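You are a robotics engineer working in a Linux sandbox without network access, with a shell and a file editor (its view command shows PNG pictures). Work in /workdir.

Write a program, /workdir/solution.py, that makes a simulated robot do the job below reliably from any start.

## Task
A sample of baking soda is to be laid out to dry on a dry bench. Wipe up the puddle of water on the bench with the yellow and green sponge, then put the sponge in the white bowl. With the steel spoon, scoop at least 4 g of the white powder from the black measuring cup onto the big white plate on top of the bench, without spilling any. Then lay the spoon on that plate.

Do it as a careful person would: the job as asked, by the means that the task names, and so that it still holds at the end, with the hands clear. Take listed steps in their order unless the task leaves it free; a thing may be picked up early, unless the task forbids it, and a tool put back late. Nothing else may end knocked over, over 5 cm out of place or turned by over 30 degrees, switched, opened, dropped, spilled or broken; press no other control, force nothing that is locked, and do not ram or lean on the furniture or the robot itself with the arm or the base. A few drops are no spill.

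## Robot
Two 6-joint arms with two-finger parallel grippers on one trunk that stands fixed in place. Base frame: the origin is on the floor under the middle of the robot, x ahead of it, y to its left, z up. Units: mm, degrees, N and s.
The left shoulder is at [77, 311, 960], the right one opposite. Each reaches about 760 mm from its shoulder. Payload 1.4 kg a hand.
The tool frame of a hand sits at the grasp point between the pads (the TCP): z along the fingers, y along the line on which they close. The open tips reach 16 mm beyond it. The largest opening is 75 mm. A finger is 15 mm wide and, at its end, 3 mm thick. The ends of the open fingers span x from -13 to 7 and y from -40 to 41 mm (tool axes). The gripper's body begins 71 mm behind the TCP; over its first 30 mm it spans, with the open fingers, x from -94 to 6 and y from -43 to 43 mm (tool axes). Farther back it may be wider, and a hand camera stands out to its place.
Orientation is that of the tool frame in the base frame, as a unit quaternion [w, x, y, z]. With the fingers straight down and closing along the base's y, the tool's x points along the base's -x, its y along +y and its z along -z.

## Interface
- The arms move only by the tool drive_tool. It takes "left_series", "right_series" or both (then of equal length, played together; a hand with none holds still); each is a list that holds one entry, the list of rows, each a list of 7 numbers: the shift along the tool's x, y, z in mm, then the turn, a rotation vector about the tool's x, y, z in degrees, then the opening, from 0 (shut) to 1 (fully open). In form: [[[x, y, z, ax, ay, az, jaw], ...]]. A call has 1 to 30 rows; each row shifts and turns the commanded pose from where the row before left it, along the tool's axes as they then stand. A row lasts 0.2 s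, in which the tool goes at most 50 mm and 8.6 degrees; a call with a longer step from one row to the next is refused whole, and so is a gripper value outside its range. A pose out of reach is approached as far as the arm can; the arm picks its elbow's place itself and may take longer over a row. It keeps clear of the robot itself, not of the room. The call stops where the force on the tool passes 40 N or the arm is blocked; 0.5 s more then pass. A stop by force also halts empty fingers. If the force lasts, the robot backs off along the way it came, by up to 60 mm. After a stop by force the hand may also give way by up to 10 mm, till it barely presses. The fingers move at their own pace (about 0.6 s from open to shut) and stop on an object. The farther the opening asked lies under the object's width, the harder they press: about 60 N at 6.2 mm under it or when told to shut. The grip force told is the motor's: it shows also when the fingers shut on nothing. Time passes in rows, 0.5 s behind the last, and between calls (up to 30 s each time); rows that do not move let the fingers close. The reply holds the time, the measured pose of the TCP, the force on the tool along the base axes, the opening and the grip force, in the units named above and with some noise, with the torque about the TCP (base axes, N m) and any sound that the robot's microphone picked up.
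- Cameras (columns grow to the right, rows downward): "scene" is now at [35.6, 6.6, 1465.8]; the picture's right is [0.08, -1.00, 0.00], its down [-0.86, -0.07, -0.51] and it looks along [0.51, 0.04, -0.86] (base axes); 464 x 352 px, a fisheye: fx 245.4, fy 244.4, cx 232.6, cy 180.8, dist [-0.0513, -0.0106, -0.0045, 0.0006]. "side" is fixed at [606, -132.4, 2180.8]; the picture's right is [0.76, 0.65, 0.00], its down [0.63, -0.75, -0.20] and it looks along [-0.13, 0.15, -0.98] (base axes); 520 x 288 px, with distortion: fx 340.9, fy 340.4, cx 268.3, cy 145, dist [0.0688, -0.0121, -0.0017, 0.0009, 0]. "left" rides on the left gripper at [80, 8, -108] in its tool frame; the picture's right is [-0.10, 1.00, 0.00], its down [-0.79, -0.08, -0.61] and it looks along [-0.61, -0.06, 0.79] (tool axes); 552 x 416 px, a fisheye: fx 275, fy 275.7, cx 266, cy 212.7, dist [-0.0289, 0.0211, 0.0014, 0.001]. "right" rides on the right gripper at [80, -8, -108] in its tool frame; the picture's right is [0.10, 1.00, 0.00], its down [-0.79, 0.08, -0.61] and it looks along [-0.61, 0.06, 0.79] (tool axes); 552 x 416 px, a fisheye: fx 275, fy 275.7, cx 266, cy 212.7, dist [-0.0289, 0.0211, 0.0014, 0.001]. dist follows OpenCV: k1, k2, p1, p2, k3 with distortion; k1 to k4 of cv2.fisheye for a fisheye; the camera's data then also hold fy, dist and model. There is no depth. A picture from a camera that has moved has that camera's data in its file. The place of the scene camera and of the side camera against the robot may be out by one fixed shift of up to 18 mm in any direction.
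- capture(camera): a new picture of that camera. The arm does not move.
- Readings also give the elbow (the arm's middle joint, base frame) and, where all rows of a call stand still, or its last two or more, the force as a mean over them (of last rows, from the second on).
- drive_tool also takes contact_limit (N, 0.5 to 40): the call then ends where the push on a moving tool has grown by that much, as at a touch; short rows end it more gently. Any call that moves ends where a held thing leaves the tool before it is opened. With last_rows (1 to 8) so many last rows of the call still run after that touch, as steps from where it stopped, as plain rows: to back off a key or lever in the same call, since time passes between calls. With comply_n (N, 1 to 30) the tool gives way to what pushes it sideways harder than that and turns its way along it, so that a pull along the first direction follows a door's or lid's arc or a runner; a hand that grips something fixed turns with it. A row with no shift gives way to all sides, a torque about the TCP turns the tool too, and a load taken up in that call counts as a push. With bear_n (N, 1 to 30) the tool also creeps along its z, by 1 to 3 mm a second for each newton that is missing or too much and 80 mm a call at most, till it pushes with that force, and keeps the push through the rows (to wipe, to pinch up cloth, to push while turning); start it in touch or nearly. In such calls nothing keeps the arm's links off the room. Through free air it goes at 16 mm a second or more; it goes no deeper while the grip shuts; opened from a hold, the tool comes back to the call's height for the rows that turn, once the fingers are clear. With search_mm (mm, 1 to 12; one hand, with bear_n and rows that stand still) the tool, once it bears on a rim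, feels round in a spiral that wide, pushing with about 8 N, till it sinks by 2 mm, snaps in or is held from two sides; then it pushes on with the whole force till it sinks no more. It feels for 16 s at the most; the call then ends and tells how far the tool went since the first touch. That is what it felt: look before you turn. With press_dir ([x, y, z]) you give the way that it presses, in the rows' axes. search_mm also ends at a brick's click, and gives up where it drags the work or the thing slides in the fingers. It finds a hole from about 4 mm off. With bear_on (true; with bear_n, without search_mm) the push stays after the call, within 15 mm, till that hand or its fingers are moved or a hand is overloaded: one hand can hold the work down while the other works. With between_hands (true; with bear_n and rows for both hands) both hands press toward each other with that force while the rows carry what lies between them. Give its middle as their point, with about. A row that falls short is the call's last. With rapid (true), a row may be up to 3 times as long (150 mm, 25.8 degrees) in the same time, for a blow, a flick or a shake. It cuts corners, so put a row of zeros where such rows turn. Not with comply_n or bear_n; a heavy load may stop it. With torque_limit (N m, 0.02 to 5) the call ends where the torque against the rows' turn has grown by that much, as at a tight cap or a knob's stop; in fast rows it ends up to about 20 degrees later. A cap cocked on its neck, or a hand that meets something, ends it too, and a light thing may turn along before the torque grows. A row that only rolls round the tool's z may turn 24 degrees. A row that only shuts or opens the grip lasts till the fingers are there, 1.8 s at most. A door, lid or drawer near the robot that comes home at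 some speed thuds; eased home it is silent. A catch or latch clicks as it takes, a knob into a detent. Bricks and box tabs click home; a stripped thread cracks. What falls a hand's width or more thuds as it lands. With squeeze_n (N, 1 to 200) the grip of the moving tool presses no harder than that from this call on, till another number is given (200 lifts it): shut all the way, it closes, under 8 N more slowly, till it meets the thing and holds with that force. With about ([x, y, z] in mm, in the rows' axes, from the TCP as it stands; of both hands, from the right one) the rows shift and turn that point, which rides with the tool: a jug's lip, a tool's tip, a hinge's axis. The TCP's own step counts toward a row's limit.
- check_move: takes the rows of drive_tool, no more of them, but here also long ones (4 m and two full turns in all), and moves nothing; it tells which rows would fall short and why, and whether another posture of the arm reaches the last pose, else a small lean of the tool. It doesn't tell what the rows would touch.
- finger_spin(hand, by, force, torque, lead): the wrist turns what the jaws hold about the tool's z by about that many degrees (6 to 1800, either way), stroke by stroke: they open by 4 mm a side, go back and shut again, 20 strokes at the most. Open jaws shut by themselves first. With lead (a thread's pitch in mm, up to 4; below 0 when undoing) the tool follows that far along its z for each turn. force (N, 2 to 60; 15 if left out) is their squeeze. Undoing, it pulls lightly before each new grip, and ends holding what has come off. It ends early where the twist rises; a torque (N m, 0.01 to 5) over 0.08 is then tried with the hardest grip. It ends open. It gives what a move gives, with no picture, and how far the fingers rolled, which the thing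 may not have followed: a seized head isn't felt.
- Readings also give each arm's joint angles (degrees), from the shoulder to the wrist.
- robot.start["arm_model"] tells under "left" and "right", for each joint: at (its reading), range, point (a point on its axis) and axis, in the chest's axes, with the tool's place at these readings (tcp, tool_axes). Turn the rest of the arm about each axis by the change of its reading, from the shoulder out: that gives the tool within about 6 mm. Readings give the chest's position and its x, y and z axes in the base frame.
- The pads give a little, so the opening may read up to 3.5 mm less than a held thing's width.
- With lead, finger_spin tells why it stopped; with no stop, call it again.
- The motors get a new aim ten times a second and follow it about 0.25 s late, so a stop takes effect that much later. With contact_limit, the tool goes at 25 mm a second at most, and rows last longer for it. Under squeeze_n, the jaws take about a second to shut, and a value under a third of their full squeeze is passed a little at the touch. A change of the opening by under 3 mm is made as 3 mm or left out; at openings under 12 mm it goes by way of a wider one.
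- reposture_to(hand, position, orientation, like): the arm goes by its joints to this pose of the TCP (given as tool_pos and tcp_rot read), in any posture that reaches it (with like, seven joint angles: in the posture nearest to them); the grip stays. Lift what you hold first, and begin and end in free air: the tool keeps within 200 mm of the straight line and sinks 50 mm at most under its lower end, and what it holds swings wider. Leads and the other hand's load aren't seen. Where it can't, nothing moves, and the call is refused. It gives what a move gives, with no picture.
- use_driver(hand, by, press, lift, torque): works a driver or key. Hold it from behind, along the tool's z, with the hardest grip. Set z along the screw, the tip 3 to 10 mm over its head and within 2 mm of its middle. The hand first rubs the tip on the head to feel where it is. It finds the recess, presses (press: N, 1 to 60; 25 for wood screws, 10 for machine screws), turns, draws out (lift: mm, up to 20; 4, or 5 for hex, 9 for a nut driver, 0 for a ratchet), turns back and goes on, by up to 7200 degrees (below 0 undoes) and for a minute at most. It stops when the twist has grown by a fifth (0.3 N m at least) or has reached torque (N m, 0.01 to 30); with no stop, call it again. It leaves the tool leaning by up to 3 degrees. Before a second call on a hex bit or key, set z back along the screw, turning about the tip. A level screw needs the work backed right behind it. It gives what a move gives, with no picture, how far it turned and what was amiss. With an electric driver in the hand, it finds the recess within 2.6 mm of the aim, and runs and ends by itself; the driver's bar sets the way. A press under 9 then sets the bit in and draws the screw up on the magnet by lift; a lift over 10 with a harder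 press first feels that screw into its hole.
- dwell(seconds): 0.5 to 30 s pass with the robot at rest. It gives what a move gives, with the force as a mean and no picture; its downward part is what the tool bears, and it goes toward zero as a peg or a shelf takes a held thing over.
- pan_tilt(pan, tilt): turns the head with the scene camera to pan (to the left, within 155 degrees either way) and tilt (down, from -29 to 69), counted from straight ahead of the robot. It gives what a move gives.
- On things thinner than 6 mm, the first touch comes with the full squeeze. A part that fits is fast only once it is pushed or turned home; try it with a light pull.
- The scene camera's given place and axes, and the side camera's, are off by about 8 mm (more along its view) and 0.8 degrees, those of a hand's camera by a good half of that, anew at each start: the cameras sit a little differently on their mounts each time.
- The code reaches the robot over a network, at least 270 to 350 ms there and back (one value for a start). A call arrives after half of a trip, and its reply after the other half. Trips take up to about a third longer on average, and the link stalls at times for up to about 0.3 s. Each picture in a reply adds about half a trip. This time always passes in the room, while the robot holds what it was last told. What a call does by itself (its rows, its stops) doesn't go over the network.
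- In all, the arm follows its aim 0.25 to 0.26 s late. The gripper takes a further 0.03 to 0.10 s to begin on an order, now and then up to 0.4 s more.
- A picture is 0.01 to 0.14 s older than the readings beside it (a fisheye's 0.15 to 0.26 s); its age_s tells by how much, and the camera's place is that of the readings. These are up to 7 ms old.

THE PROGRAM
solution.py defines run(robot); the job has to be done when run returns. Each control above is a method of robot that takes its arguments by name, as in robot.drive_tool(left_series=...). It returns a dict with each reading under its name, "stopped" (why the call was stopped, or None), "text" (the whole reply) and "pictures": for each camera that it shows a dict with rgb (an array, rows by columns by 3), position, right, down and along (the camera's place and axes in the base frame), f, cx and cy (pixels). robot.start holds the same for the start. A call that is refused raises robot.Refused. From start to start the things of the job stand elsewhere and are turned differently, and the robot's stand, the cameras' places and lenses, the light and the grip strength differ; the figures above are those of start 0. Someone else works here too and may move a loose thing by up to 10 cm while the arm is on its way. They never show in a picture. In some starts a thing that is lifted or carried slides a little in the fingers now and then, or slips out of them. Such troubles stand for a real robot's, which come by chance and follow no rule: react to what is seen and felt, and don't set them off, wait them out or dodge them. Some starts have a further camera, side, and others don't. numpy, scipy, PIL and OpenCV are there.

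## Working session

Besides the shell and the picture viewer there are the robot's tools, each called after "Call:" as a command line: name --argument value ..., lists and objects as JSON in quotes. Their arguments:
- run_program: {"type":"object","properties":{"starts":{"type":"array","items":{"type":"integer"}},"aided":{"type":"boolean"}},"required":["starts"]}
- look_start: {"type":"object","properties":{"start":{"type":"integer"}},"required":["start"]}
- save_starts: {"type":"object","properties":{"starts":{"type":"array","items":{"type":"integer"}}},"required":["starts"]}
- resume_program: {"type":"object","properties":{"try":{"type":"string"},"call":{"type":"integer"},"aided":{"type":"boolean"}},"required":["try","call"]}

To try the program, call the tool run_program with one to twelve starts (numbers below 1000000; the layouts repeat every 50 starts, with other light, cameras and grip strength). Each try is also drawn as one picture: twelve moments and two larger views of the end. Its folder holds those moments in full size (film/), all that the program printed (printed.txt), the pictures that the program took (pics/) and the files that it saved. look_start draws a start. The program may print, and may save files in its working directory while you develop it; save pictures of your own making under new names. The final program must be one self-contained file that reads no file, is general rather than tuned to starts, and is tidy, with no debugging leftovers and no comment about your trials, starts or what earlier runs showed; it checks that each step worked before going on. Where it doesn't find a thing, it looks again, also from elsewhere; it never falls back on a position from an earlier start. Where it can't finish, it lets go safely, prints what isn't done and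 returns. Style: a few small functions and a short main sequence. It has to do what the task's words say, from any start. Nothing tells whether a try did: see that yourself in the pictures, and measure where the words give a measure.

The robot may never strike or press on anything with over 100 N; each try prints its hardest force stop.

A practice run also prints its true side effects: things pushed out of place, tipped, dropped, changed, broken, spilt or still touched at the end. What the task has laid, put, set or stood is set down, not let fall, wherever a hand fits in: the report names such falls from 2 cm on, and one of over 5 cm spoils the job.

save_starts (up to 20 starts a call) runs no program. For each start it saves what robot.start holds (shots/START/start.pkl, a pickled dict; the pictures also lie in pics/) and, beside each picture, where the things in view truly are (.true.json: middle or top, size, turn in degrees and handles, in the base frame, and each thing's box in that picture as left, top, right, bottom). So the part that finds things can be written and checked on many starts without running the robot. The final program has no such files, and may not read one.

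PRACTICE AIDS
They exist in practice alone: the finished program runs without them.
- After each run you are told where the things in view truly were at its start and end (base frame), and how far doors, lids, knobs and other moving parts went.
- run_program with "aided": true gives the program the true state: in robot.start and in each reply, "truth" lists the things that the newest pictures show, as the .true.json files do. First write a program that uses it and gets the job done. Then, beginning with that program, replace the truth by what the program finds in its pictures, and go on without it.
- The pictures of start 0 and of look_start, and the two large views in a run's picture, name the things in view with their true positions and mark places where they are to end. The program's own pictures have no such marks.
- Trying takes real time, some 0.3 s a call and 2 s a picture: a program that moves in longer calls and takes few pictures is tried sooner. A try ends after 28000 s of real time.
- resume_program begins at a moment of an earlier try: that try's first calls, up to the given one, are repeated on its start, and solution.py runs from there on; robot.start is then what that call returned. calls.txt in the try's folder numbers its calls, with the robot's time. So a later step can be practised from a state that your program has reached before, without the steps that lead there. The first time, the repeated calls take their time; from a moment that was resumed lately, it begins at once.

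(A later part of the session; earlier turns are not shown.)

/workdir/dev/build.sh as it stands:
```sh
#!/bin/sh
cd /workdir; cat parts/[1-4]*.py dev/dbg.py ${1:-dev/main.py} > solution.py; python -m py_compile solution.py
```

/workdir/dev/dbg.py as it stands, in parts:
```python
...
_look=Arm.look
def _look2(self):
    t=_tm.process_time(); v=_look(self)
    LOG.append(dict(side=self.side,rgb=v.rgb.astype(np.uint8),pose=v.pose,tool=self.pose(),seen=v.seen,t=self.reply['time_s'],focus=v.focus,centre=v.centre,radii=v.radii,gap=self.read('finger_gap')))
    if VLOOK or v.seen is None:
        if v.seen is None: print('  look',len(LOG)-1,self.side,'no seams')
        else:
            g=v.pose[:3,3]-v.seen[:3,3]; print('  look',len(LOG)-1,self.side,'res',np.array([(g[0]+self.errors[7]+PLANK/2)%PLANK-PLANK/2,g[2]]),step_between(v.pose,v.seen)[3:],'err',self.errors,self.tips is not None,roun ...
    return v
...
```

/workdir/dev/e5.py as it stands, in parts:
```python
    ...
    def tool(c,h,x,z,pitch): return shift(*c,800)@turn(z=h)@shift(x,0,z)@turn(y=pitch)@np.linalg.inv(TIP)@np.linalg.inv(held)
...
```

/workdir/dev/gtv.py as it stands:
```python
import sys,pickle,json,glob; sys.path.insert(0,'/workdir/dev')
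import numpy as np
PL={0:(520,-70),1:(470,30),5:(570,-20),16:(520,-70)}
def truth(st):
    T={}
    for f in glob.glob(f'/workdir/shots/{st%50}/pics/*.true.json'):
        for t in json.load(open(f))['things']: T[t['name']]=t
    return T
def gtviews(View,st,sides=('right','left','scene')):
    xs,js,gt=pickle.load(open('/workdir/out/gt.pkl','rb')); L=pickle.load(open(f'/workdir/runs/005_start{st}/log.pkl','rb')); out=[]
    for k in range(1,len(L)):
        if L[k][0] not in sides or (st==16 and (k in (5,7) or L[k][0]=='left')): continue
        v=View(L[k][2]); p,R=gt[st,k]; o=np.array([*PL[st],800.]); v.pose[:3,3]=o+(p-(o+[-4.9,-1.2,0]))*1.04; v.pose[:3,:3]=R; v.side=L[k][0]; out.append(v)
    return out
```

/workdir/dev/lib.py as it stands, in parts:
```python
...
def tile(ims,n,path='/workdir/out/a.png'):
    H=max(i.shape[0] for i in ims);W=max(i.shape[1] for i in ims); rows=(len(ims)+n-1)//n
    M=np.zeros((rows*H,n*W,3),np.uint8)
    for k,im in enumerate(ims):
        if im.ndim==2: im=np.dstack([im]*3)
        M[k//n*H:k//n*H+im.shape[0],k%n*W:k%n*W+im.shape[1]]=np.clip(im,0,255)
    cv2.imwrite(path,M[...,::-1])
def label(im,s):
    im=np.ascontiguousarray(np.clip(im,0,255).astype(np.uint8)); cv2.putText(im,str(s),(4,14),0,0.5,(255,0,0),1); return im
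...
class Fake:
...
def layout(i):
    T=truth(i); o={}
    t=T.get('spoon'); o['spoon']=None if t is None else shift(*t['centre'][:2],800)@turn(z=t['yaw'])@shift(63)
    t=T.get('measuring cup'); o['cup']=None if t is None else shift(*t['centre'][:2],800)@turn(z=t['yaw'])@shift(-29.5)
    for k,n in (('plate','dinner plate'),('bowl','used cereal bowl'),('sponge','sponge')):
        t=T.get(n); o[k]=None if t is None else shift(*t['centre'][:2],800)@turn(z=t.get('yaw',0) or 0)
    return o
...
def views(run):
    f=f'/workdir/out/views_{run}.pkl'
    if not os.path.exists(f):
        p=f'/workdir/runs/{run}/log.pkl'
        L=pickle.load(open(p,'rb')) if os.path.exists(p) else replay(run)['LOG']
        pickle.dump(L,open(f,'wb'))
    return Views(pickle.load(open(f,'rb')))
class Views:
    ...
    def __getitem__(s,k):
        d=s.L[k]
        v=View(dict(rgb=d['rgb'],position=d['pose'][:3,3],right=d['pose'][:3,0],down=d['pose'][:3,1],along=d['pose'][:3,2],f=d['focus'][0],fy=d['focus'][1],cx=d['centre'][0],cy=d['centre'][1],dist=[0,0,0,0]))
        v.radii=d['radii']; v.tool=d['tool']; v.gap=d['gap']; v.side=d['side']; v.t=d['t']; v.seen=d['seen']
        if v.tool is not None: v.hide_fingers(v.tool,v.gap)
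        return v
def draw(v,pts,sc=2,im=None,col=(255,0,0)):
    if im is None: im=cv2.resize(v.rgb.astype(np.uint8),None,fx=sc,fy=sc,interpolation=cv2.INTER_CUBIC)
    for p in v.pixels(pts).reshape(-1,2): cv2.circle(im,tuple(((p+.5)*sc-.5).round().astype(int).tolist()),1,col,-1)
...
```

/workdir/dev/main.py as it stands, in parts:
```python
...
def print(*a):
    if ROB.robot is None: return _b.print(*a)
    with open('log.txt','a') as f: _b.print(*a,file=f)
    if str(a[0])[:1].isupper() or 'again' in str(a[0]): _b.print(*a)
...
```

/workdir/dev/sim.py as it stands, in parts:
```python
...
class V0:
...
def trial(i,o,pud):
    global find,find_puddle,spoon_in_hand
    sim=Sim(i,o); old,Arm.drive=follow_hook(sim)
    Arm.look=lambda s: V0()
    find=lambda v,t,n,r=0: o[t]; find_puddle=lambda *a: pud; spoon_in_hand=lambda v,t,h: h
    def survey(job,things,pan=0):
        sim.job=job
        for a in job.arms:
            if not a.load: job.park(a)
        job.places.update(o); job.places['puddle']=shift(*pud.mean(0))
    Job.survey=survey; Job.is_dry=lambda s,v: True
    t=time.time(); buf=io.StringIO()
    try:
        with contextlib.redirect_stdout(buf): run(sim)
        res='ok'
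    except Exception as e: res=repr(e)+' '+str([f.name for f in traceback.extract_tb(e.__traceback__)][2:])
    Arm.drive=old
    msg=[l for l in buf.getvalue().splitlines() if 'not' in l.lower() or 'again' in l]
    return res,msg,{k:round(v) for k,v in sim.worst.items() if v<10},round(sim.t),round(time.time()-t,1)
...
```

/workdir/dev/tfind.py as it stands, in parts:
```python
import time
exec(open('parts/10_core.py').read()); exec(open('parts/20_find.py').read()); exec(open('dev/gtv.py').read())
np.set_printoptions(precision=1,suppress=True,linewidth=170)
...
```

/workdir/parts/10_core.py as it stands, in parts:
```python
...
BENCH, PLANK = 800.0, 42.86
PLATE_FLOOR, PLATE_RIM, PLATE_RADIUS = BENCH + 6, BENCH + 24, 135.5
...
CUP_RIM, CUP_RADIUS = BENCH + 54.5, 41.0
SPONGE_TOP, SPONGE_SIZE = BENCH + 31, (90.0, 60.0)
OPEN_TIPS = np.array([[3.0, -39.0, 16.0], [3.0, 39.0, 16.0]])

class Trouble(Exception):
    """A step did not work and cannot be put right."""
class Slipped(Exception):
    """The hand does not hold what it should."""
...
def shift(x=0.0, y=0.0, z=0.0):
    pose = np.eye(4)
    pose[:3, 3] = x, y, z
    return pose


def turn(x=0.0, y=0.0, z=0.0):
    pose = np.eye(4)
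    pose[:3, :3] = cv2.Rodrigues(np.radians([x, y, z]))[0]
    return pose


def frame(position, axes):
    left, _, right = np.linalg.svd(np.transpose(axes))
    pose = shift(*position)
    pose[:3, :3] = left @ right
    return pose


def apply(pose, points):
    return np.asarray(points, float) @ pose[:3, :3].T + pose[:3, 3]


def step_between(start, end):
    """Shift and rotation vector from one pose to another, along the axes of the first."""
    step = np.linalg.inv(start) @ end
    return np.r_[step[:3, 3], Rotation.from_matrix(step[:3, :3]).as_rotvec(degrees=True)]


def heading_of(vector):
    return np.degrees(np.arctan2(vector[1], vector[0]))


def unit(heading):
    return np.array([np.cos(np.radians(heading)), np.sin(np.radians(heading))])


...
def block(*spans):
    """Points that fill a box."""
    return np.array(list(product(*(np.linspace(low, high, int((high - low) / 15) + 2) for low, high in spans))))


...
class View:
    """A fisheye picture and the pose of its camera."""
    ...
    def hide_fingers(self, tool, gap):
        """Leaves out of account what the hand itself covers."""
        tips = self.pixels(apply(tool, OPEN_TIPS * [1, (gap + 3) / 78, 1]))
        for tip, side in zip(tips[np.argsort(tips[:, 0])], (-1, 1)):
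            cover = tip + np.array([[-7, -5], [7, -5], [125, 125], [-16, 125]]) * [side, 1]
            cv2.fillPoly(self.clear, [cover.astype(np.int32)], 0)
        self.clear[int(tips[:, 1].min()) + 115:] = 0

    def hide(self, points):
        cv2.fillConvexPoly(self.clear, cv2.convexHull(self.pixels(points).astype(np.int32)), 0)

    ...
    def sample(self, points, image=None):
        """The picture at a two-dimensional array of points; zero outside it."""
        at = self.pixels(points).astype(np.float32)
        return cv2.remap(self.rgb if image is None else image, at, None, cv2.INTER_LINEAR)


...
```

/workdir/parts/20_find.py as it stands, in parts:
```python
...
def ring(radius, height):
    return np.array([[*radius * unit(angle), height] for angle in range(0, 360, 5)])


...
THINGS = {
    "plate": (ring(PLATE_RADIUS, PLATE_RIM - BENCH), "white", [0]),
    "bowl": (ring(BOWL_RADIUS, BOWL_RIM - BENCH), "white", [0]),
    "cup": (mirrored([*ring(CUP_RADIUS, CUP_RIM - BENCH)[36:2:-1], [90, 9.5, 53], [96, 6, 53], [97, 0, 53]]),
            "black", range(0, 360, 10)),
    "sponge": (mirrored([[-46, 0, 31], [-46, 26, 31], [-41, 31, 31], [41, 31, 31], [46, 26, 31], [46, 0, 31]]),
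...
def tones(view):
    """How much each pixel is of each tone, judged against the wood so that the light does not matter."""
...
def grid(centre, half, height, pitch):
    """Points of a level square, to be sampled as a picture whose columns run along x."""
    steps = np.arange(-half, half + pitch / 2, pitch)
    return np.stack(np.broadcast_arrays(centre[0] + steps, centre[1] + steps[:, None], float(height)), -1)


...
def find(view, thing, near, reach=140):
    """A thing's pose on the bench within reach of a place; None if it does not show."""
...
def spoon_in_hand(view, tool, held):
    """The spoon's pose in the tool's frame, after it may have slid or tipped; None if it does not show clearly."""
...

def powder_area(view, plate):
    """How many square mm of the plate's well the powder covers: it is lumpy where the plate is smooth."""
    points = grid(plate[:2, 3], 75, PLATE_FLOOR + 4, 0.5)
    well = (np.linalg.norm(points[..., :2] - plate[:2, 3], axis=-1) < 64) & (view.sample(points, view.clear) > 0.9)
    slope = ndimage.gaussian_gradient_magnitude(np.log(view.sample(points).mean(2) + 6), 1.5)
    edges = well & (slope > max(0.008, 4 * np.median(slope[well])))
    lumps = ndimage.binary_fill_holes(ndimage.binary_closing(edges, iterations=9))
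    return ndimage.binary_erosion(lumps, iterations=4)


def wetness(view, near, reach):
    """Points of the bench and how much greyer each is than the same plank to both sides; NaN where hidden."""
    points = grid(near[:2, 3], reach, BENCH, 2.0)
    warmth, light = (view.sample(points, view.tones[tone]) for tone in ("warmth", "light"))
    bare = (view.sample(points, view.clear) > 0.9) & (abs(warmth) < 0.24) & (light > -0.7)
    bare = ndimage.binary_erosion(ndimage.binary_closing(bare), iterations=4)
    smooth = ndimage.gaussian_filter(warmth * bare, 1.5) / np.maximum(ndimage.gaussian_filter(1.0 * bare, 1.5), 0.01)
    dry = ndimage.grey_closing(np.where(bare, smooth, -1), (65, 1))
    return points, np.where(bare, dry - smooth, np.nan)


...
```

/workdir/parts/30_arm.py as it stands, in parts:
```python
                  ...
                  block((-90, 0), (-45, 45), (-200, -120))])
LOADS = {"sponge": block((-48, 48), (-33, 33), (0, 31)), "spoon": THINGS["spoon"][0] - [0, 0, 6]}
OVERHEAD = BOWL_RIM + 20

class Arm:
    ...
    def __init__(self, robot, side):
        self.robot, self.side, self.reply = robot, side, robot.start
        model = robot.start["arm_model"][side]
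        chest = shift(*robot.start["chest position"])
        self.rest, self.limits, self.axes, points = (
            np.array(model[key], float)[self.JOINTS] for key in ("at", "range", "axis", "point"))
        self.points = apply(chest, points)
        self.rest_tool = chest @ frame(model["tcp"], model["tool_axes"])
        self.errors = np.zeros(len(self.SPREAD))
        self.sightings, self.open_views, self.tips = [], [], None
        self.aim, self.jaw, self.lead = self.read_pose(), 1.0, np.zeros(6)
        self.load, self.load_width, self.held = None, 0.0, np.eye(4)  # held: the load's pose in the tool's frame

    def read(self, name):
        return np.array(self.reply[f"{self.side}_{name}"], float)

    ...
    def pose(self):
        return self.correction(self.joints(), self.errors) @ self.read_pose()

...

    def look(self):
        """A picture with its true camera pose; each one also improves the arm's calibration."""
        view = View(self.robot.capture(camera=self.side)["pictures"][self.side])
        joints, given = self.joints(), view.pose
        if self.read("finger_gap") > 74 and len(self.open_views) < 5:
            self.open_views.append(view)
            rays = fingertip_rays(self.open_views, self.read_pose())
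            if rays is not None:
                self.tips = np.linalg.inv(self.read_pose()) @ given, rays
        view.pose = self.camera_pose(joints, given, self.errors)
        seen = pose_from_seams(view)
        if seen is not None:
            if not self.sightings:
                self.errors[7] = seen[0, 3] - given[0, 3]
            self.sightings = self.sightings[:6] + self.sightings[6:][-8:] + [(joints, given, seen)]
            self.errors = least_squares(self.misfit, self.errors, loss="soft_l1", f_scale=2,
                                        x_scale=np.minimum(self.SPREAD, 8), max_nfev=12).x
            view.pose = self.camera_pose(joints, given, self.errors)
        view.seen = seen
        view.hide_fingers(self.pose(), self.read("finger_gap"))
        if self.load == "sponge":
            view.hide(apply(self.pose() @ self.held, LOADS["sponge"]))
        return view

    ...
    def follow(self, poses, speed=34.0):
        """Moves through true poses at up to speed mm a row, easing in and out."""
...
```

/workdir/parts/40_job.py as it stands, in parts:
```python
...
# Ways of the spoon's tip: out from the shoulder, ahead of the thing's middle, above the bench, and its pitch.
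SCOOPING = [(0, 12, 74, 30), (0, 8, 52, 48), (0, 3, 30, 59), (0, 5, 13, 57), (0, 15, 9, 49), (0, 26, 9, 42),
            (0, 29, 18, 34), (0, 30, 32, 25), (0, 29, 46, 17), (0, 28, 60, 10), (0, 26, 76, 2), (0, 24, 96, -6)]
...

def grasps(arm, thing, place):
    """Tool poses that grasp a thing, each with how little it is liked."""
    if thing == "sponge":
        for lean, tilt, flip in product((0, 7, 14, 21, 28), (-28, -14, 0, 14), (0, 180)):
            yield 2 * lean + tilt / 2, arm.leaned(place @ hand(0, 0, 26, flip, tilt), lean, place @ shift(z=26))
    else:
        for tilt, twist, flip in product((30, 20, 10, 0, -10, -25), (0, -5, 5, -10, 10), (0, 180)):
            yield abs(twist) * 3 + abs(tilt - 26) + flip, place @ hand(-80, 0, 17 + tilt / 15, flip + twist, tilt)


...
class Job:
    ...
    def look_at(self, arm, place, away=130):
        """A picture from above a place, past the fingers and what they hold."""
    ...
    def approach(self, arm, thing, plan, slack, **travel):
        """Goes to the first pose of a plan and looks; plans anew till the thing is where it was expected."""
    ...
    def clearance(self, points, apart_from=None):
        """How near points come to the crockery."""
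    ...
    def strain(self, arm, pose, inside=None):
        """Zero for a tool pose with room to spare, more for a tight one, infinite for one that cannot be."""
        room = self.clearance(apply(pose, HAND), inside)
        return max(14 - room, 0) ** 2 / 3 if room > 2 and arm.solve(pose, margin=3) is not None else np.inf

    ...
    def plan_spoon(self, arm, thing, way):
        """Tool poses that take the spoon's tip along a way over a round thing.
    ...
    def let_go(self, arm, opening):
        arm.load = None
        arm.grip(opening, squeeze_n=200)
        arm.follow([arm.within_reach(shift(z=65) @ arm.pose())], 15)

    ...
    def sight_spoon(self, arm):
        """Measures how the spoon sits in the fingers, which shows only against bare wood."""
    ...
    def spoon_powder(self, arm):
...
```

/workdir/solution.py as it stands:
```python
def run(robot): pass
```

```bash
cd /workdir && ls; ls runs | tail -5; ls resume.json 2>/dev/null; cat parts/[1-4]*.py > solution.py; python -m py_compile solution.py; sed -n '/^class Job/,$p' parts/40_job.py
```

```text
__pycache__
dev
out
parts
pics
runs
shots
solution.py
start0
022_start89
022_start94
023_start65
024_start52
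025_start57
class Job:
    """The two arms, the places where things were last seen, and the steps of the job."""

    def __init__(self, robot):
        self.robot, self.places = robot, {}
        self.arms = [Arm(robot, "left"), Arm(robot, "right")]

    # ------------------------------------------------------------ looking

    def park(self, arm):
        arm.travel(hand(250, 1.42 * arm.points[0, 1], BENCH + 200, 180))

    def survey(self, things, pan=0):
        """Notes roughly where the head's camera sees things, with the hands out of its way."""
        for arm in self.arms:
            if not arm.load:
                self.park(arm)
        self.robot.pan_tilt(pan=pan, tilt=55)
        view = View(self.robot.capture(camera="scene")["pictures"]["scene"])
        for thing in things:
            if thing == "puddle":
                wet = find_puddle(view, shift(400), 450)
                score, pose = (0, None) if wet is None else (1, shift(*wet.mean(0)))
            else:
                score, pose = search(view, thing, (350, 0), 480)
            if score > 0.15:
                self.places[thing] = pose

    def leads(self, arm, thing):
        """Places to look for a thing: where it was, where the head sees it now, then all over the bench."""
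        for pan in (None, 0, np.sign(arm.points[0, 1]) * 25):
            if pan is not None:
                self.survey([thing], float(pan))
            if thing in self.places:
                yield self.places.pop(thing)
        for y, x in product(arm.points[0, 1] * np.array([0.9, 0.3, 1.4, -0.2]), (340, 520)):
            yield shift(x, y, BENCH)

    def look_at(self, arm, place, away=130):
        """A picture from above a place, past the fingers and what they hold."""
        place = shift(*place[:2, 3], BENCH + 20) @ turn(z=arm.bearing(place))
        if arm.load == "spoon":
            above = spoon_at(arm, place @ turn(z=95) @ shift(30, 0, 90))
        else:
            above = place @ hand(*((-15, 180 * np.sign(arm.points[0, 1])) if arm.load else (18, 0)), away, 180)
        arm.travel(arm.raised(arm.within_reach(above, place)), speed=14 if arm.load == "spoon" else 34)
        return arm.look()

    def locate(self, arm, thing):
        """Finds a thing with an arm's own camera, so that the arm's errors cancel out."""
        for place in self.leads(arm, thing):
            for _ in range(3):
                before, view = place, self.look_at(arm, place, 240 if thing == "plate" else 140)
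                if thing == "puddle":
                    self.puddle = find_puddle(view, place, 200)
                    place = None if self.puddle is None else shift(*self.puddle.mean(0))
                else:
                    place = find(view, thing, place)
                if place is None:
                    break
                if distance(place, before) < 45:
                    self.places[thing] = place
                    return
        raise Trouble(f"the {thing} is nowhere to be seen")

    def approach(self, arm, thing, plan, slack, **travel):
        """Goes to the first pose of a plan and looks; plans anew till the thing is where it was expected."""
        for _ in range(6):
            arm.travel(plan()[0], **travel)
            before, place = self.places[thing], find(arm.look(), thing, self.places[thing])
            if place is None:
                self.locate(arm, thing)
                continue
            self.places[thing] = place
            if distance(place, before) < slack:
                return plan()
        raise Trouble(f"the {thing} does not stay in one place")

    # ------------------------------------------------------------ planning

    def clearance(self, points, apart_from=None):
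        """How near points come to the crockery."""
        gaps = [np.inf]
        for thing in CYLINDERS.keys() & self.places.keys() - {apart_from}:
            for along, radius, top in CYLINDERS[thing]:
                across = np.linalg.norm(points[:, :2] - apply(self.places[thing], [along, 0, 0])[:2], axis=1)
                gaps.append(np.hypot(np.maximum(across - radius, 0), np.maximum(points[:, 2] - top, 0)).min())
        return min(gaps)

    def strain(self, arm, pose, inside=None):
        """Zero for a tool pose with room to spare, more for a tight one, infinite for one that cannot be."""
        room = self.clearance(apply(pose, HAND), inside)
        return max(14 - room, 0) ** 2 / 3 if room > 2 and arm.solve(pose, margin=3) is not None else np.inf

    def plan_grasp(self, arm, thing):
        """The pose above a thing and the pose that grasps it."""
        place = self.places[thing]
        cost, grasp = min(((cost + self.strain(arm, grasp), grasp) for cost, grasp in grasps(arm, thing, place)),
                          key=lambda each: each[0])
        if cost == np.inf:
            raise Trouble(f"the {arm.side} arm has no way to grasp the {thing}")
        return arm.within_reach(shift(z=48) @ grasp), grasp

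    def plan_bowl(self, arm):
        bowl = self.places["bowl"]
        goal = arm.within_reach(sponge_at(arm, shift(*bowl[:2, 3], BENCH + 27) @ turn(z=arm.bearing(bowl) + 180)))
        return arm.raised(goal, OVERHEAD + 5), goal

    def plan_spoon(self, arm, thing, way):
        """Tool poses that take the spoon's tip along a way over a round thing.

        The spoon's heading and lean are free: they are chosen for reach and room, and to change little."""
        place = shift(*self.places[thing][:3, 3]) @ turn(z=arm.bearing(self.places[thing]))
        options = np.array(list(product(range(52, 141, 7), range(0, 31, 5))))
        changes = ((options[:, None] - options) ** 2).sum(-1) / (5 if thing == "cup" else 40)
        costs, paths = abs(options[:, 0] - 85) / 10, [[]] * len(options)
        for out, ahead, height, pitch in way:
            poses = [spoon_at(arm, place @ shift(out) @ turn(z=heading) @ shift(ahead, 0, height) @ turn(y=pitch), lean)
                     for heading, lean in options]
            paths = [paths[before] + [pose] for before, pose in zip((costs + changes).argmin(1), poses)]
            costs = (costs + changes).min(1) + options[:, 1] ** 2 / (10 if pitch < 15 else 40)
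            costs += [self.strain(arm, pose, "plate" if thing == "plate" else None) for pose in poses]
        if costs.min() == np.inf:
            raise Trouble(f"the {arm.side} arm has no way to take the spoon to the {thing}")
        return paths[costs.argmin()]

    # ------------------------------------------------------------ steps

    def pick_up(self, arm, thing):
        opening, squeeze, least, most = GRIPS[thing]
        self.locate(arm, thing)
        arm.grip(opening)
        above, grasp = self.approach(arm, thing, lambda: self.plan_grasp(arm, thing), 6)
        arm.follow([arm.within_reach(shift(z=22) @ grasp), grasp], 12)
        width = arm.grip(0, squeeze_n=squeeze)
        if not least < width < most:
            raise Slipped(f"the fingers missed the {thing}")
        grasp = np.linalg.inv(self.places[thing]) @ arm.pose()  # the pads have squared the thing up
        grasp = hand(grasp[0, 3], 0, grasp[2, 3], 180 * (grasp[0, 0] < 0), np.degrees(np.arcsin(grasp[2, 0])))
        arm.load, arm.load_width, arm.held = thing, width, np.linalg.inv(grasp)
        arm.follow([above], 12)

    def let_go(self, arm, opening):
        arm.load = None
        arm.grip(opening, squeeze_n=200)
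        arm.follow([arm.within_reach(shift(z=65) @ arm.pose())], 15)

    def wipe(self, arm):
        """Strokes along the planks, over the puddle and a little beyond, till the bench looks dry."""
        low, high = self.puddle.min(0), self.puddle.max(0)
        lanes = np.linspace(low[0] + 24, max(high[0] - 24, low[0] + 25), int((high[0] - low[0]) / 50) + 1)
        for depth in (5, 6, 7, 8):
            path = []
            for number, x in enumerate([*lanes, *lanes[::-1]]):
                places = [shift(x, y, BENCH - depth) @ turn(z=180) for y in np.arange(low[1] - 25, high[1] + 35, 10)]
                places = [place for place in places if self.clearance(apply(place, LOADS["sponge"])) > 10]
                path += [sponge_at(arm, place) for place in (places if number % 2 else places[::-1])]
            if not path:
                break
            arm.travel(shift(z=25) @ path[0])
            arm.follow(path, 12)
            arm.follow([shift(z=30) @ path[-1]], 12)
            if self.is_dry(self.look_at(arm, self.places["puddle"], 110)):
                return
        raise Trouble("the bench is still wet")

    def is_dry(self, view):
        points, wet = wetness(view, self.places["puddle"], 130)
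        near = np.all((points >= self.puddle.min(0) - 10) & (points <= self.puddle.max(0) + 10), -1)
        print("dry?", np.mean(np.isnan(wet[near])), np.nanpercentile(wet[near], [50, 90, 98, 100]) * 100)
        return np.isnan(wet[near]).mean() < 0.3 and np.mean(wet[near] > 0.045) < 0.02

    def put_in_bowl(self, arm):
        above, goal = self.approach(arm, "bowl", lambda: self.plan_bowl(arm), 10)
        arm.follow([above, goal], 10)
        self.let_go(arm, 70)
        view = self.look_at(arm, self.places["bowl"])
        green = view.sample(grid(self.places["bowl"][:2, 3], 30, BENCH + 55, 3), view.tones["green"]).mean()
        print("green", green)
        if green < 0.3:
            raise Trouble("the sponge is not in the bowl")

    def sight_spoon(self, arm):
        """Measures how the spoon sits in the fingers, which shows only against bare wood."""
        cup = self.places["cup"]
        spots = [shift(*cup[:2, 3] + 115 * unit(arm.bearing(cup) + angle), BENCH) for angle in range(-135, 181, 45)]
        poses = [spoon_at(arm, spot @ turn(z=arm.bearing(spot) + 85) @ shift(30, 0, 100)) for spot in spots]
        rooms = [min(self.clearance(spot[None, :3, 3]), 50) - np.linalg.norm(pose[:2, 3] - [330, cup[1, 3]]) / 20
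                 for spot, pose in zip(spots, poses)]
        poses = [poses[number] for number in np.argsort(rooms)[::-1] if self.strain(arm, poses[number]) < np.inf]
        for pose in poses[:3]:
            arm.travel(pose, CUP_RIM + 15)
            held = spoon_in_hand(arm.look(), arm.pose(), arm.held)
            if held is not None:
                print("held", step_between(arm.held @ SPOON_TIP, held @ SPOON_TIP))
                arm.held = held
                return
        raise Trouble("the spoon does not sit right in the fingers")

    def spoon_powder(self, arm):
        self.sight_spoon(arm)
        path = self.approach(arm, "cup", lambda: self.plan_spoon(arm, "cup", SCOOPING), 5, height=CUP_RIM + 12)
        arm.follow(path[:1], 8)
        arm.follow(path[1:], 8)
        arm.look()
        path = self.approach(arm, "plate", lambda: self.plan_spoon(arm, "plate", TIPPING), 20,
                             height=CUP_RIM + 8, speed=12)
        arm.follow(path[1:], 10)
        arm.look()
        arm.follow(path[-2::-1], 20)
        arm.look()

    def lay_spoon(self, arm):
        above, goal = self.approach(arm, "plate", lambda: self.plan_spoon(arm, "plate", LAYING), 10, height=PLATE_RIM + 15)
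        arm.follow([goal], 8)
        arm.look()
        self.let_go(arm, 26)
        arm.grip(75)
        self.look_at(arm, self.places["plate"], 140)

    def with_tool(self, arm, thing, steps):
        """Does steps with a tool in hand, and picks it up again if it slips out."""
        for _ in range(5):
            try:
                self.pick_up(arm, thing)
                while steps:
                    steps[0](arm)
                    steps.pop(0)
                return
            except Slipped as slip:
                print(f"trying again, as {slip}")
                self.let_go(arm, GRIPS[thing][0])
        raise Trouble(f"the {thing} keeps slipping")


def run(robot):
    job = Job(robot)
    left, right = job.arms
    for arm in job.arms:
        arm.look()
    job.survey([*THINGS, "puddle"])
    for thing in ("plate", "bowl", "puddle"):
        job.locate(left, thing)
    job.with_tool(left, "sponge", [job.wipe, job.put_in_bowl])
    job.park(left)
    for thing in ("plate", "cup"):
        job.locate(right, thing)
    job.with_tool(right, "spoon", [job.spoon_powder, job.lay_spoon])
    job.park(right)
```

```bash
cd /workdir && cat runs/022_start57/log.txt | cut -c1-130 | sed -n 3,22p; cat > dev/t6.py <<'E'
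exec(open('/workdir/dev/lib.py').read())
ims=[]
for run in ('022_start57','022_start65','022_start52'):
    V=views(run)
    for k in (5,6,7,8):
        d=V.L[k]; g=d['pose'][:3,3]-d['seen'][:3,3] if d['seen'] is not None else [np.nan]*3
        print(run,k,'tool',d['tool'][:3,3],'dz vs seams',round(g[2],1),'rot',step_between(d['pose'],d['seen'])[3:] if d['seen'] is not None else None)
        ims.append(label(d['rgb'][:260,190:370],f'{run[-2:]} {k}'))
tile([cv2.resize(i,None,fx=1.3,fy=1.3) for i in ims],6)
E
python dev/t6.py
```

```text
[6] 13s locate/look_at r [ 436.  -50. 1047.] miss [-1.  3.  2.] F [-0. -1.  0.] gap 75.0 
   find plate view 1 [534.3 -20.  800.   -1.2] 0.8 1.0 OK
[8] 16s locate/look_at r [ 448. -239.  963.] miss [-1. -3.  2.] F [1. 1. 1.] gap 75.0 
   find cup view 2 [ 466.4 -259.1  800.   -31.9] 0.73 1.0 OK
[10] 20s pick_up/locate/look_at r [313. -78. 958.] miss [ 1.  1. -2.] F [3. 2. 1.] gap 75.0 
   find spoon view 3 [ 313.7 -106.3  800.   102.3] 0.69 0.9 OK
[13] 30s pick_up/approach r [ 330. -186.  868.] miss [-1. -2.  1.] F [2. 0. 2.] gap 33.5 
   find spoon view 4 [ 315.5 -110.5  800.   101.9] 0.56 0.95 OK
[15] 34s pick_up r [ 333. -189.  819.] miss [ 1. -1.  0.] F [ 0. -0.  2.] gap 33.5 
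[18] 40s pick_up r [ 333. -189.  866.] miss [ 1.  0. -1.] F [ 1. -1. -3.] gap 8.0 
[19] 42s spoon_powder/sight_spoon r [ 399. -266.  903.] miss [ 1. -1. -1.] F [-5.  2. -2.] gap 8.0 
   inhand view 5 0.94
held [ 2.6 -0.6 -3.3  2.4  3.1  0.2]
[21] 47s spoon_powder/approach r [ 470. -346.  933.] miss [ 1. -0. -0.] F [ 2. -1.  0.] gap 8.0 
   find cup view 6 [ 468.1 -258.9  800.   -32.1] 0.66 0.9 OK
[23] 50s spoon_powder r [ 470. -345.  933.] miss [-0.  0.  0.] F [-1.  0.  0.] gap 8.0 
[26] 68s spoon_powder r [ 471. -350.  885.] miss [-0. -1. -1.] F [-10.   7.  -0.] gap 7.9 
[28] 76s spoon_powder/approach r [ 530. -131.  885.] miss [-1.  0. -1.] F [1. 0. 2.] gap 8.0 
   find plate view 8 [528.1 -18.9 800.    0.5] 0.91 1.0 OK
[31] 91s spoon_powder r [533. -30. 925.] miss [-2. -0. -7.] F [-7. -8. -3.] gap 7.9 
022_start57 5 tool [ 397.8 -265.6  903.3] dz vs seams -0.8 rot [-0.1  0.4  0. ]
022_start57 6 tool [ 470.6 -344.8  932.2] dz vs seams -0.2 rot [ 0.2  0.2 -0.1]
022_start57 7 tool [ 471.  -349.8  884.4] dz vs seams 0.3 rot [0.  0.2 0. ]
022_start57 8 tool [ 530.4 -130.6  884.5] dz vs seams 0.4 rot [-0.3 -0.2  0.3]
022_start65 5 tool [ 371.9 -210.4  903.2] dz vs seams -1.9 rot [-0.1  0.6  0. ]
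022_start65 6 tool [ 456.5 -270.6  935.7] dz vs seams -1.9 rot [0.2 0.4 0.1]
022_start65 7 tool [ 458.7 -280.   888.5] dz vs seams -0.9 rot [0.  0.4 0. ]
022_start65 8 tool [525.8 -83.3 885.9] dz vs seams -0.4 rot [-0.1 -0.1  0.3]
022_start52 5 tool [ 380.6 -327.5  902.3] dz vs seams -1.3 rot [0.1 0.5 0.1]
022_start52 6 tool [ 479.8 -312.7  932.9] dz vs seams -1.0 rot [ 0.2 -0.1  0.1]
022_start52 7 tool [ 491.3 -317.5  889.1] dz vs seams -0.2 rot [ 0.1  0.2 -0. ]
022_start52 8 tool [ 500.2 -130.   889.2] dz vs seams 0.1 rot [-0.3  0.1  0.2]
```

View /workdir/out/a.png

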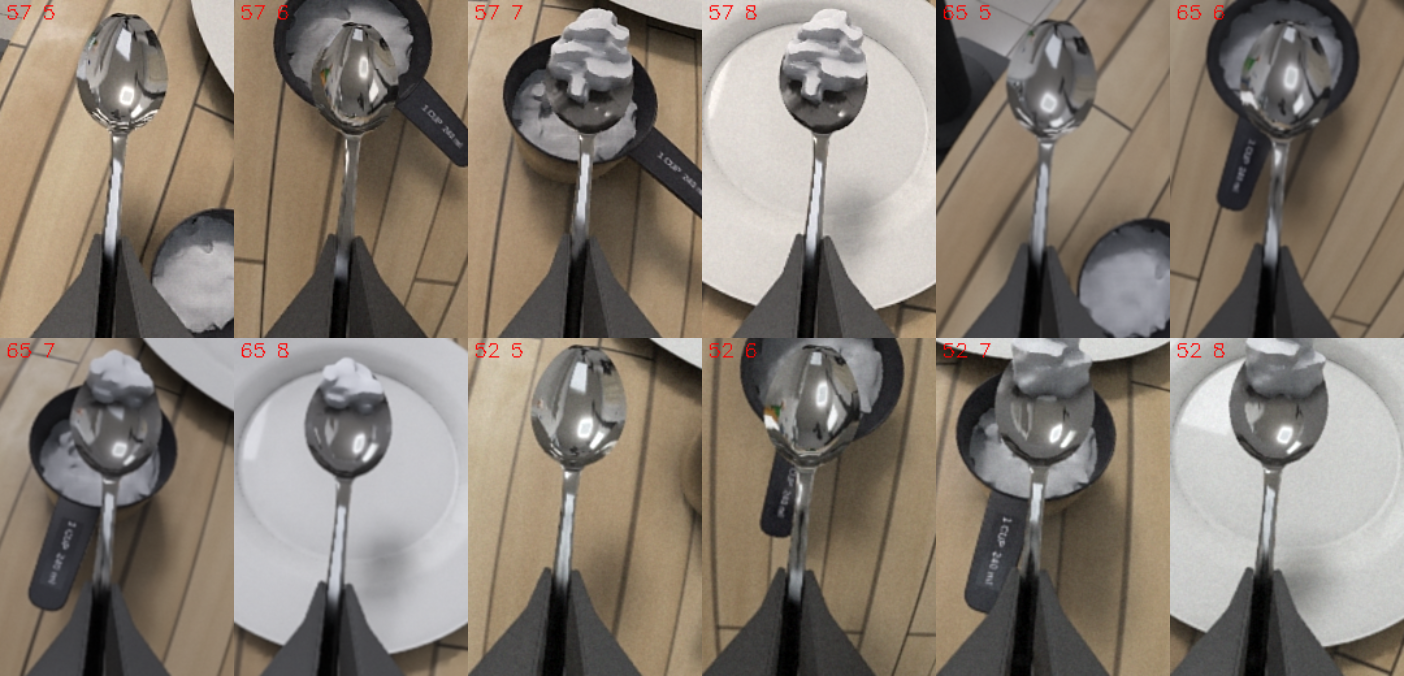

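```bash
cd /workdir && cat > dev/t8.py <<'E'
exec(open('/workdir/dev/lib.py').read())
import collections
rng=np.random.default_rng(0); res=collections.Counter(); bad=[]
for i in range(0,50):
    o=layout(i); J=Job.__new__(Job); J.places=dict(o); R=Arm(Fake(i),'right'); L=Arm(Fake(i),'left')
    edge=o['plate'][0,3]-245
    for th,arm in (('spoon',R),('sponge',L)):
      for kind in ('moved','dropped'):
        n=0
        while n<2:
            d=rng.uniform(30,100)*unit(rng.uniform(0,360)); P=shift(*d)@o[th]@shift(-63*(th=='spoon'))@turn(z=rng.uniform(-20,20) if kind=='moved' else rng.uniform(0,360))@shift(63*(th=='spoon'))
            pts=apply(P,THINGS[th][0]*[1,1,0])
            if J.clearance(pts)<8 or pts[:,0].min()<edge+10: continue
            n+=1; J.places[th]=P
            c,g=min(((c+J.strain(arm,g),g) for c,g in grasps(arm,th,P)),key=lambda e:e[0])
            k='none' if c==np.inf else 'flip' if th=='spoon' and (g[:2,0]@P[:2,0])<0 else 'ok'
            res[th,kind,k]+=1
            if k!='ok' and kind=='moved': bad.append((i,th,k,P[:2,3].round().tolist(),round(heading_of(P[:3,0])),round(J.clearance(pts))))
        J.places[th]=o[th]
for k in sorted(res): print(k,res[k])
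print(bad[:14])
E
timeout 550 python dev/t8.py
```

```text
('sponge', 'dropped', 'ok') 100
('sponge', 'moved', 'ok') 100
('spoon', 'dropped', 'flip') 7
('spoon', 'dropped', 'none') 6
('spoon', 'dropped', 'ok') 87
('spoon', 'moved', 'flip') 1
('spoon', 'moved', 'none') 4
('spoon', 'moved', 'ok') 95
[(7, 'spoon', 'flip', [398.0, -160.0], 84, 24), (17, 'spoon', 'none', [354.0, -146.0], -71, 12), (22, 'spoon', 'none', [386.0, -139.0], -81, 12), (29, 'spoon', 'none', [466.0, -118.0], -69, 11), (42, 'spoon', 'none', [315.0, -163.0], -89, 16)]
```

```bash
cd /workdir && python - <<'E'
p='parts/40_job.py'; s=open(p).read()
a=s.index("SCOOPING = "); b=s.index("def grasps")
s=s[:a]+'''SCOOPING = np.array([(0, 55, 100, 0), (0, 12, 74, 30), (0, 8, 52, 48), (0, 3, 30, 59), (0, 5, 12, 57), (0, 15, 7, 49),
                     (0, 26, 7, 43), (0, 29, 17, 35), (0, 30, 32, 25), (0, 29, 46, 17), (0, 28, 60, 10), (0, 26, 76, 2),
                     (0, 24, 98, -8)])
TIPPING = np.array([(-15, 10, 98, -8), (0, 0, 62, 10), (18, 0, 38, 27), (30, 0, 26, 44), (30, 0, 23, 58),
                    (30, 0, 22, 71), (30, 0, 22, 83)])
BESIDE_HEAP = [(-85, 60, 95, 0)]
LAYING = [(-35, 68, 75, 9), (-35, 68, 16, 9)]
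LEAST_GRAMS = 4.0


'''+s[b:]
s=s.replace('''        self.robot, self.places = robot, {}
''','''        self.robot, self.places = robot, {}
        self.puddle, self.scoops = None, 0
''')
a=s.index("    def spoon_powder"); b=s.index("    def with_tool")
s=s[:a]+'''    def spoon_powder(self, arm):
        """Spoons powder onto the plate till the heap there is well over the least amount."""
        for beside in (0, 28, -28, 0)[self.scoops:]:
            self.sight_spoon(arm)
            path = self.approach(arm, "cup", lambda: self.plan_spoon(arm, "cup", SCOOPING), 5, height=CUP_RIM + 12)
            arm.follow(path[1:], 8)
            path = self.approach(arm, "plate", lambda: self.plan_spoon(arm, "plate", TIPPING + [0, beside, 0, 0]), 20,
                                 height=CUP_RIM + 8, speed=12)
            arm.follow(path[1:], 10)
            self.scoops += 1
            arm.follow(path[-2::-1], 20)
            self.approach(arm, "plate", lambda: self.plan_spoon(arm, "plate", BESIDE_HEAP), 20, height=CUP_RIM + 8)
            grams = powder_grams(arm.view, self.places["plate"])
            print(f"About {grams:.0f} g of powder are on the plate.")
            if grams > 1.6 * LEAST_GRAMS:
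                return
        raise Trouble("too little powder gets onto the plate")

    def lay_spoon(self, arm):
        path = self.approach(arm, "plate", lambda: self.plan_spoon(arm, "plate", LAYING), 10, height=PLATE_RIM + 15)
        arm.follow(path, 8)
        self.let_go(arm, 26)
        if not spoon_on_plate(self.look_at(arm, self.places["plate"], 170), self.places["plate"]):
            raise Slipped("the spoon is not on the plate")

'''+s[b:]
s=s.replace("held = spoon_in_hand(arm.look(), arm.pose(), arm.held)","held = spoon_in_hand(arm.look(hide_load=False), arm.pose(), arm.held)")
s=s.replace('print(f"trying again, as {slip}")','print(f"Trying again, as {slip}.")')
open(p,'w').write(s)

p='parts/30_arm.py'; s=open(p).read()
s=s.replace("    def look(self):","    def look(self, hide_load=True):")
s=s.replace('''        view = View(self.robot.capture(camera=self.side)["pictures"][self.side])''','''        view = self.view = View(self.robot.capture(camera=self.side)["pictures"][self.side])''')
s=s.replace('''        if self.load == "sponge":
            view.hide(apply(self.pose() @ self.held, LOADS["sponge"]))''','''        if self.load and hide_load:
            view.hide(apply(self.pose() @ self.held, BULKS[self.load]))''')
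s=s.replace('''LOADS = {"sponge": block((-48, 48), (-33, 33), (0, 31)), "spoon": THINGS["spoon"][0] - [0, 0, 6]}
''','''# The bulky end of each tool, in its own frame.
BULKS = {"sponge": block((-48, 48), (-33, 33), (0, 31)), "spoon": ring(22, 6) * [1.6, 1, 1]}
''').replace("LOADS[","BULKS[")
s=s.replace("self.sightings, self.open_views, self.tips = [], [], None","self.view, self.sightings, self.open_views, self.tips = None, [], [], None")
open(p,'w').write(s)

p='parts/20_find.py'; s=open(p).read()
a=s.index("def powder_area"); b=s.index("def wetness")
s=s[:a]+'''def powder_grams(view, plate):
    """Reckons the powder on the plate from its footprint: it is lumpy where the plate's well is smooth."""
    points = grid(plate[:2, 3], 75, PLATE_FLOOR + 4, 0.5)
    well = (np.linalg.norm(points[..., :2] - plate[:2, 3], axis=-1) < 64) & (view.sample(points, view.clear) > 0.9)
    light = view.sample(points, view.tones["light"])
    slope = ndimage.gaussian_gradient_magnitude(light - ndimage.median_filter(light, 31), 1.5)
    edges = well & (slope > max(0.005, 4 * np.median(slope[well])))
    lumps = ndimage.binary_fill_holes(ndimage.binary_closing(edges, iterations=9))
    return ndimage.binary_erosion(lumps, iterations=4).sum() / 4 * GRAMS_PER_MM2


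def spoon_on_plate(view, plate):
    """Whether a dark streak, longer than any heap, lies on the plate."""
    points = grid(plate[:2, 3], PLATE_RADIUS, PLATE_RIM - 6, 1.5)
    inside = (np.linalg.norm(points[..., :2] - plate[:2, 3], axis=-1) < 124) & (view.sample(points, view.clear) > 0.9)
    dark = inside & (ndimage.black_tophat(view.sample(points, view.tones["light"]), 21) > 0.25)
    labels, count = ndimage.label(ndimage.binary_dilation(dark, iterations=3))
    lengths = [np.linalg.norm(np.ptp(points[labels == label + 1], axis=0)) for label in range(count)]
    print("streak", max(lengths, default=0))
    return max(lengths, default=0) > 120


'''+s[b:]
open(p,'w').write(s)
p='parts/10_core.py'; s=open(p).read()
s=s.replace("SPONGE_TOP, SPONGE_SIZE = BENCH + 31, (90.0, 60.0)\n","GRAMS_PER_MM2 = 0.009  # of a heap's footprint: powder of 1.2 g/ml, on average 7.5 mm deep\n")
open(p,'w').write(s)
for p in ('parts/40_job.py','dev/sim.py'):
    s=open(p).read(); s=s.replace("LOADS[","BULKS["); open(p,'w').write(s)
s=open('dev/sim.py').read()
s=s.replace("Arm.look=lambda s: V0()","Arm.look=lambda s,**k: V0()").replace("global find,find_puddle,spoon_in_hand","global find,find_puddle,spoon_in_hand,powder_grams,spoon_on_plate\n    powder_grams=lambda *a: 9; spoon_on_plate=lambda *a: True")
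open('dev/sim.py','w').write(s)
s=open('dev/dbg.py').read()
s=s.replace("def _look2(self):","def _look2(self,**k):").replace("v=_look(self)","v=_look(self,**k)").replace("gap=self.read('finger_gap')))","gap=self.read('finger_gap'),held=self.held,load=self.load,hide=k.get('hide_load',True)))")
open('dev/dbg.py','w').write(s)
s=open('dev/lib.py').read()
s=s.replace("        if v.tool is not None: v.hide_fingers(v.tool,v.gap)\n","        if v.tool is not None: v.hide_fingers(v.tool,v.gap)\n        v.held=d.get('held')\n        if d.get('load') and d['hide']: v.hide(apply(v.tool@v.held,BULKS[d['load']]))\n")
open('dev/lib.py','w').write(s)
E
(timeout 500 python dev/sim.py "range(0,25)" > out/s1.txt 2>&1 & timeout 500 python dev/sim.py "range(25,50)" > out/s2.txt 2>&1; wait); cat out/s1.txt out/s2.txt | grep -v "ok \[\] {}" | cut -c1-170 | head -30
cat > dev/t6.py <<'E'
exec(open('/workdir/dev/lib.py').read())
import time
for run,lay in (('022_start52',2),('022_start57',7),('022_start65',15),('022_start73',23),('022_start89',39),('022_start94',44)):
    V=views(run); o=layout(lay)
    for k in (1,len(V)-1):
        v=V[k]; P=find(v,'plate',o['plate']); t=time.time(); spoon_on_plate(v,P)
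t=time.time(); powder_grams(v,P); print(time.time()-t)
E
python dev/t6.py | tr '\n' ' '
```

```text
26 [384. 198.] ok [] {'pick_up': 9} 176 7.8
streak 139.84634424968 streak 248.2443352828016 streak 137.7552176870263 streak 250.30231720861076 streak 122.75280037538859 streak 189.97368238785077 streak 123.14625451064275 streak 239.55896977571098 streak 137.28892890542923 streak 191.65398508770957 streak 144.39009661330655 streak 245.50560075077718 0.6349589824676514 
```

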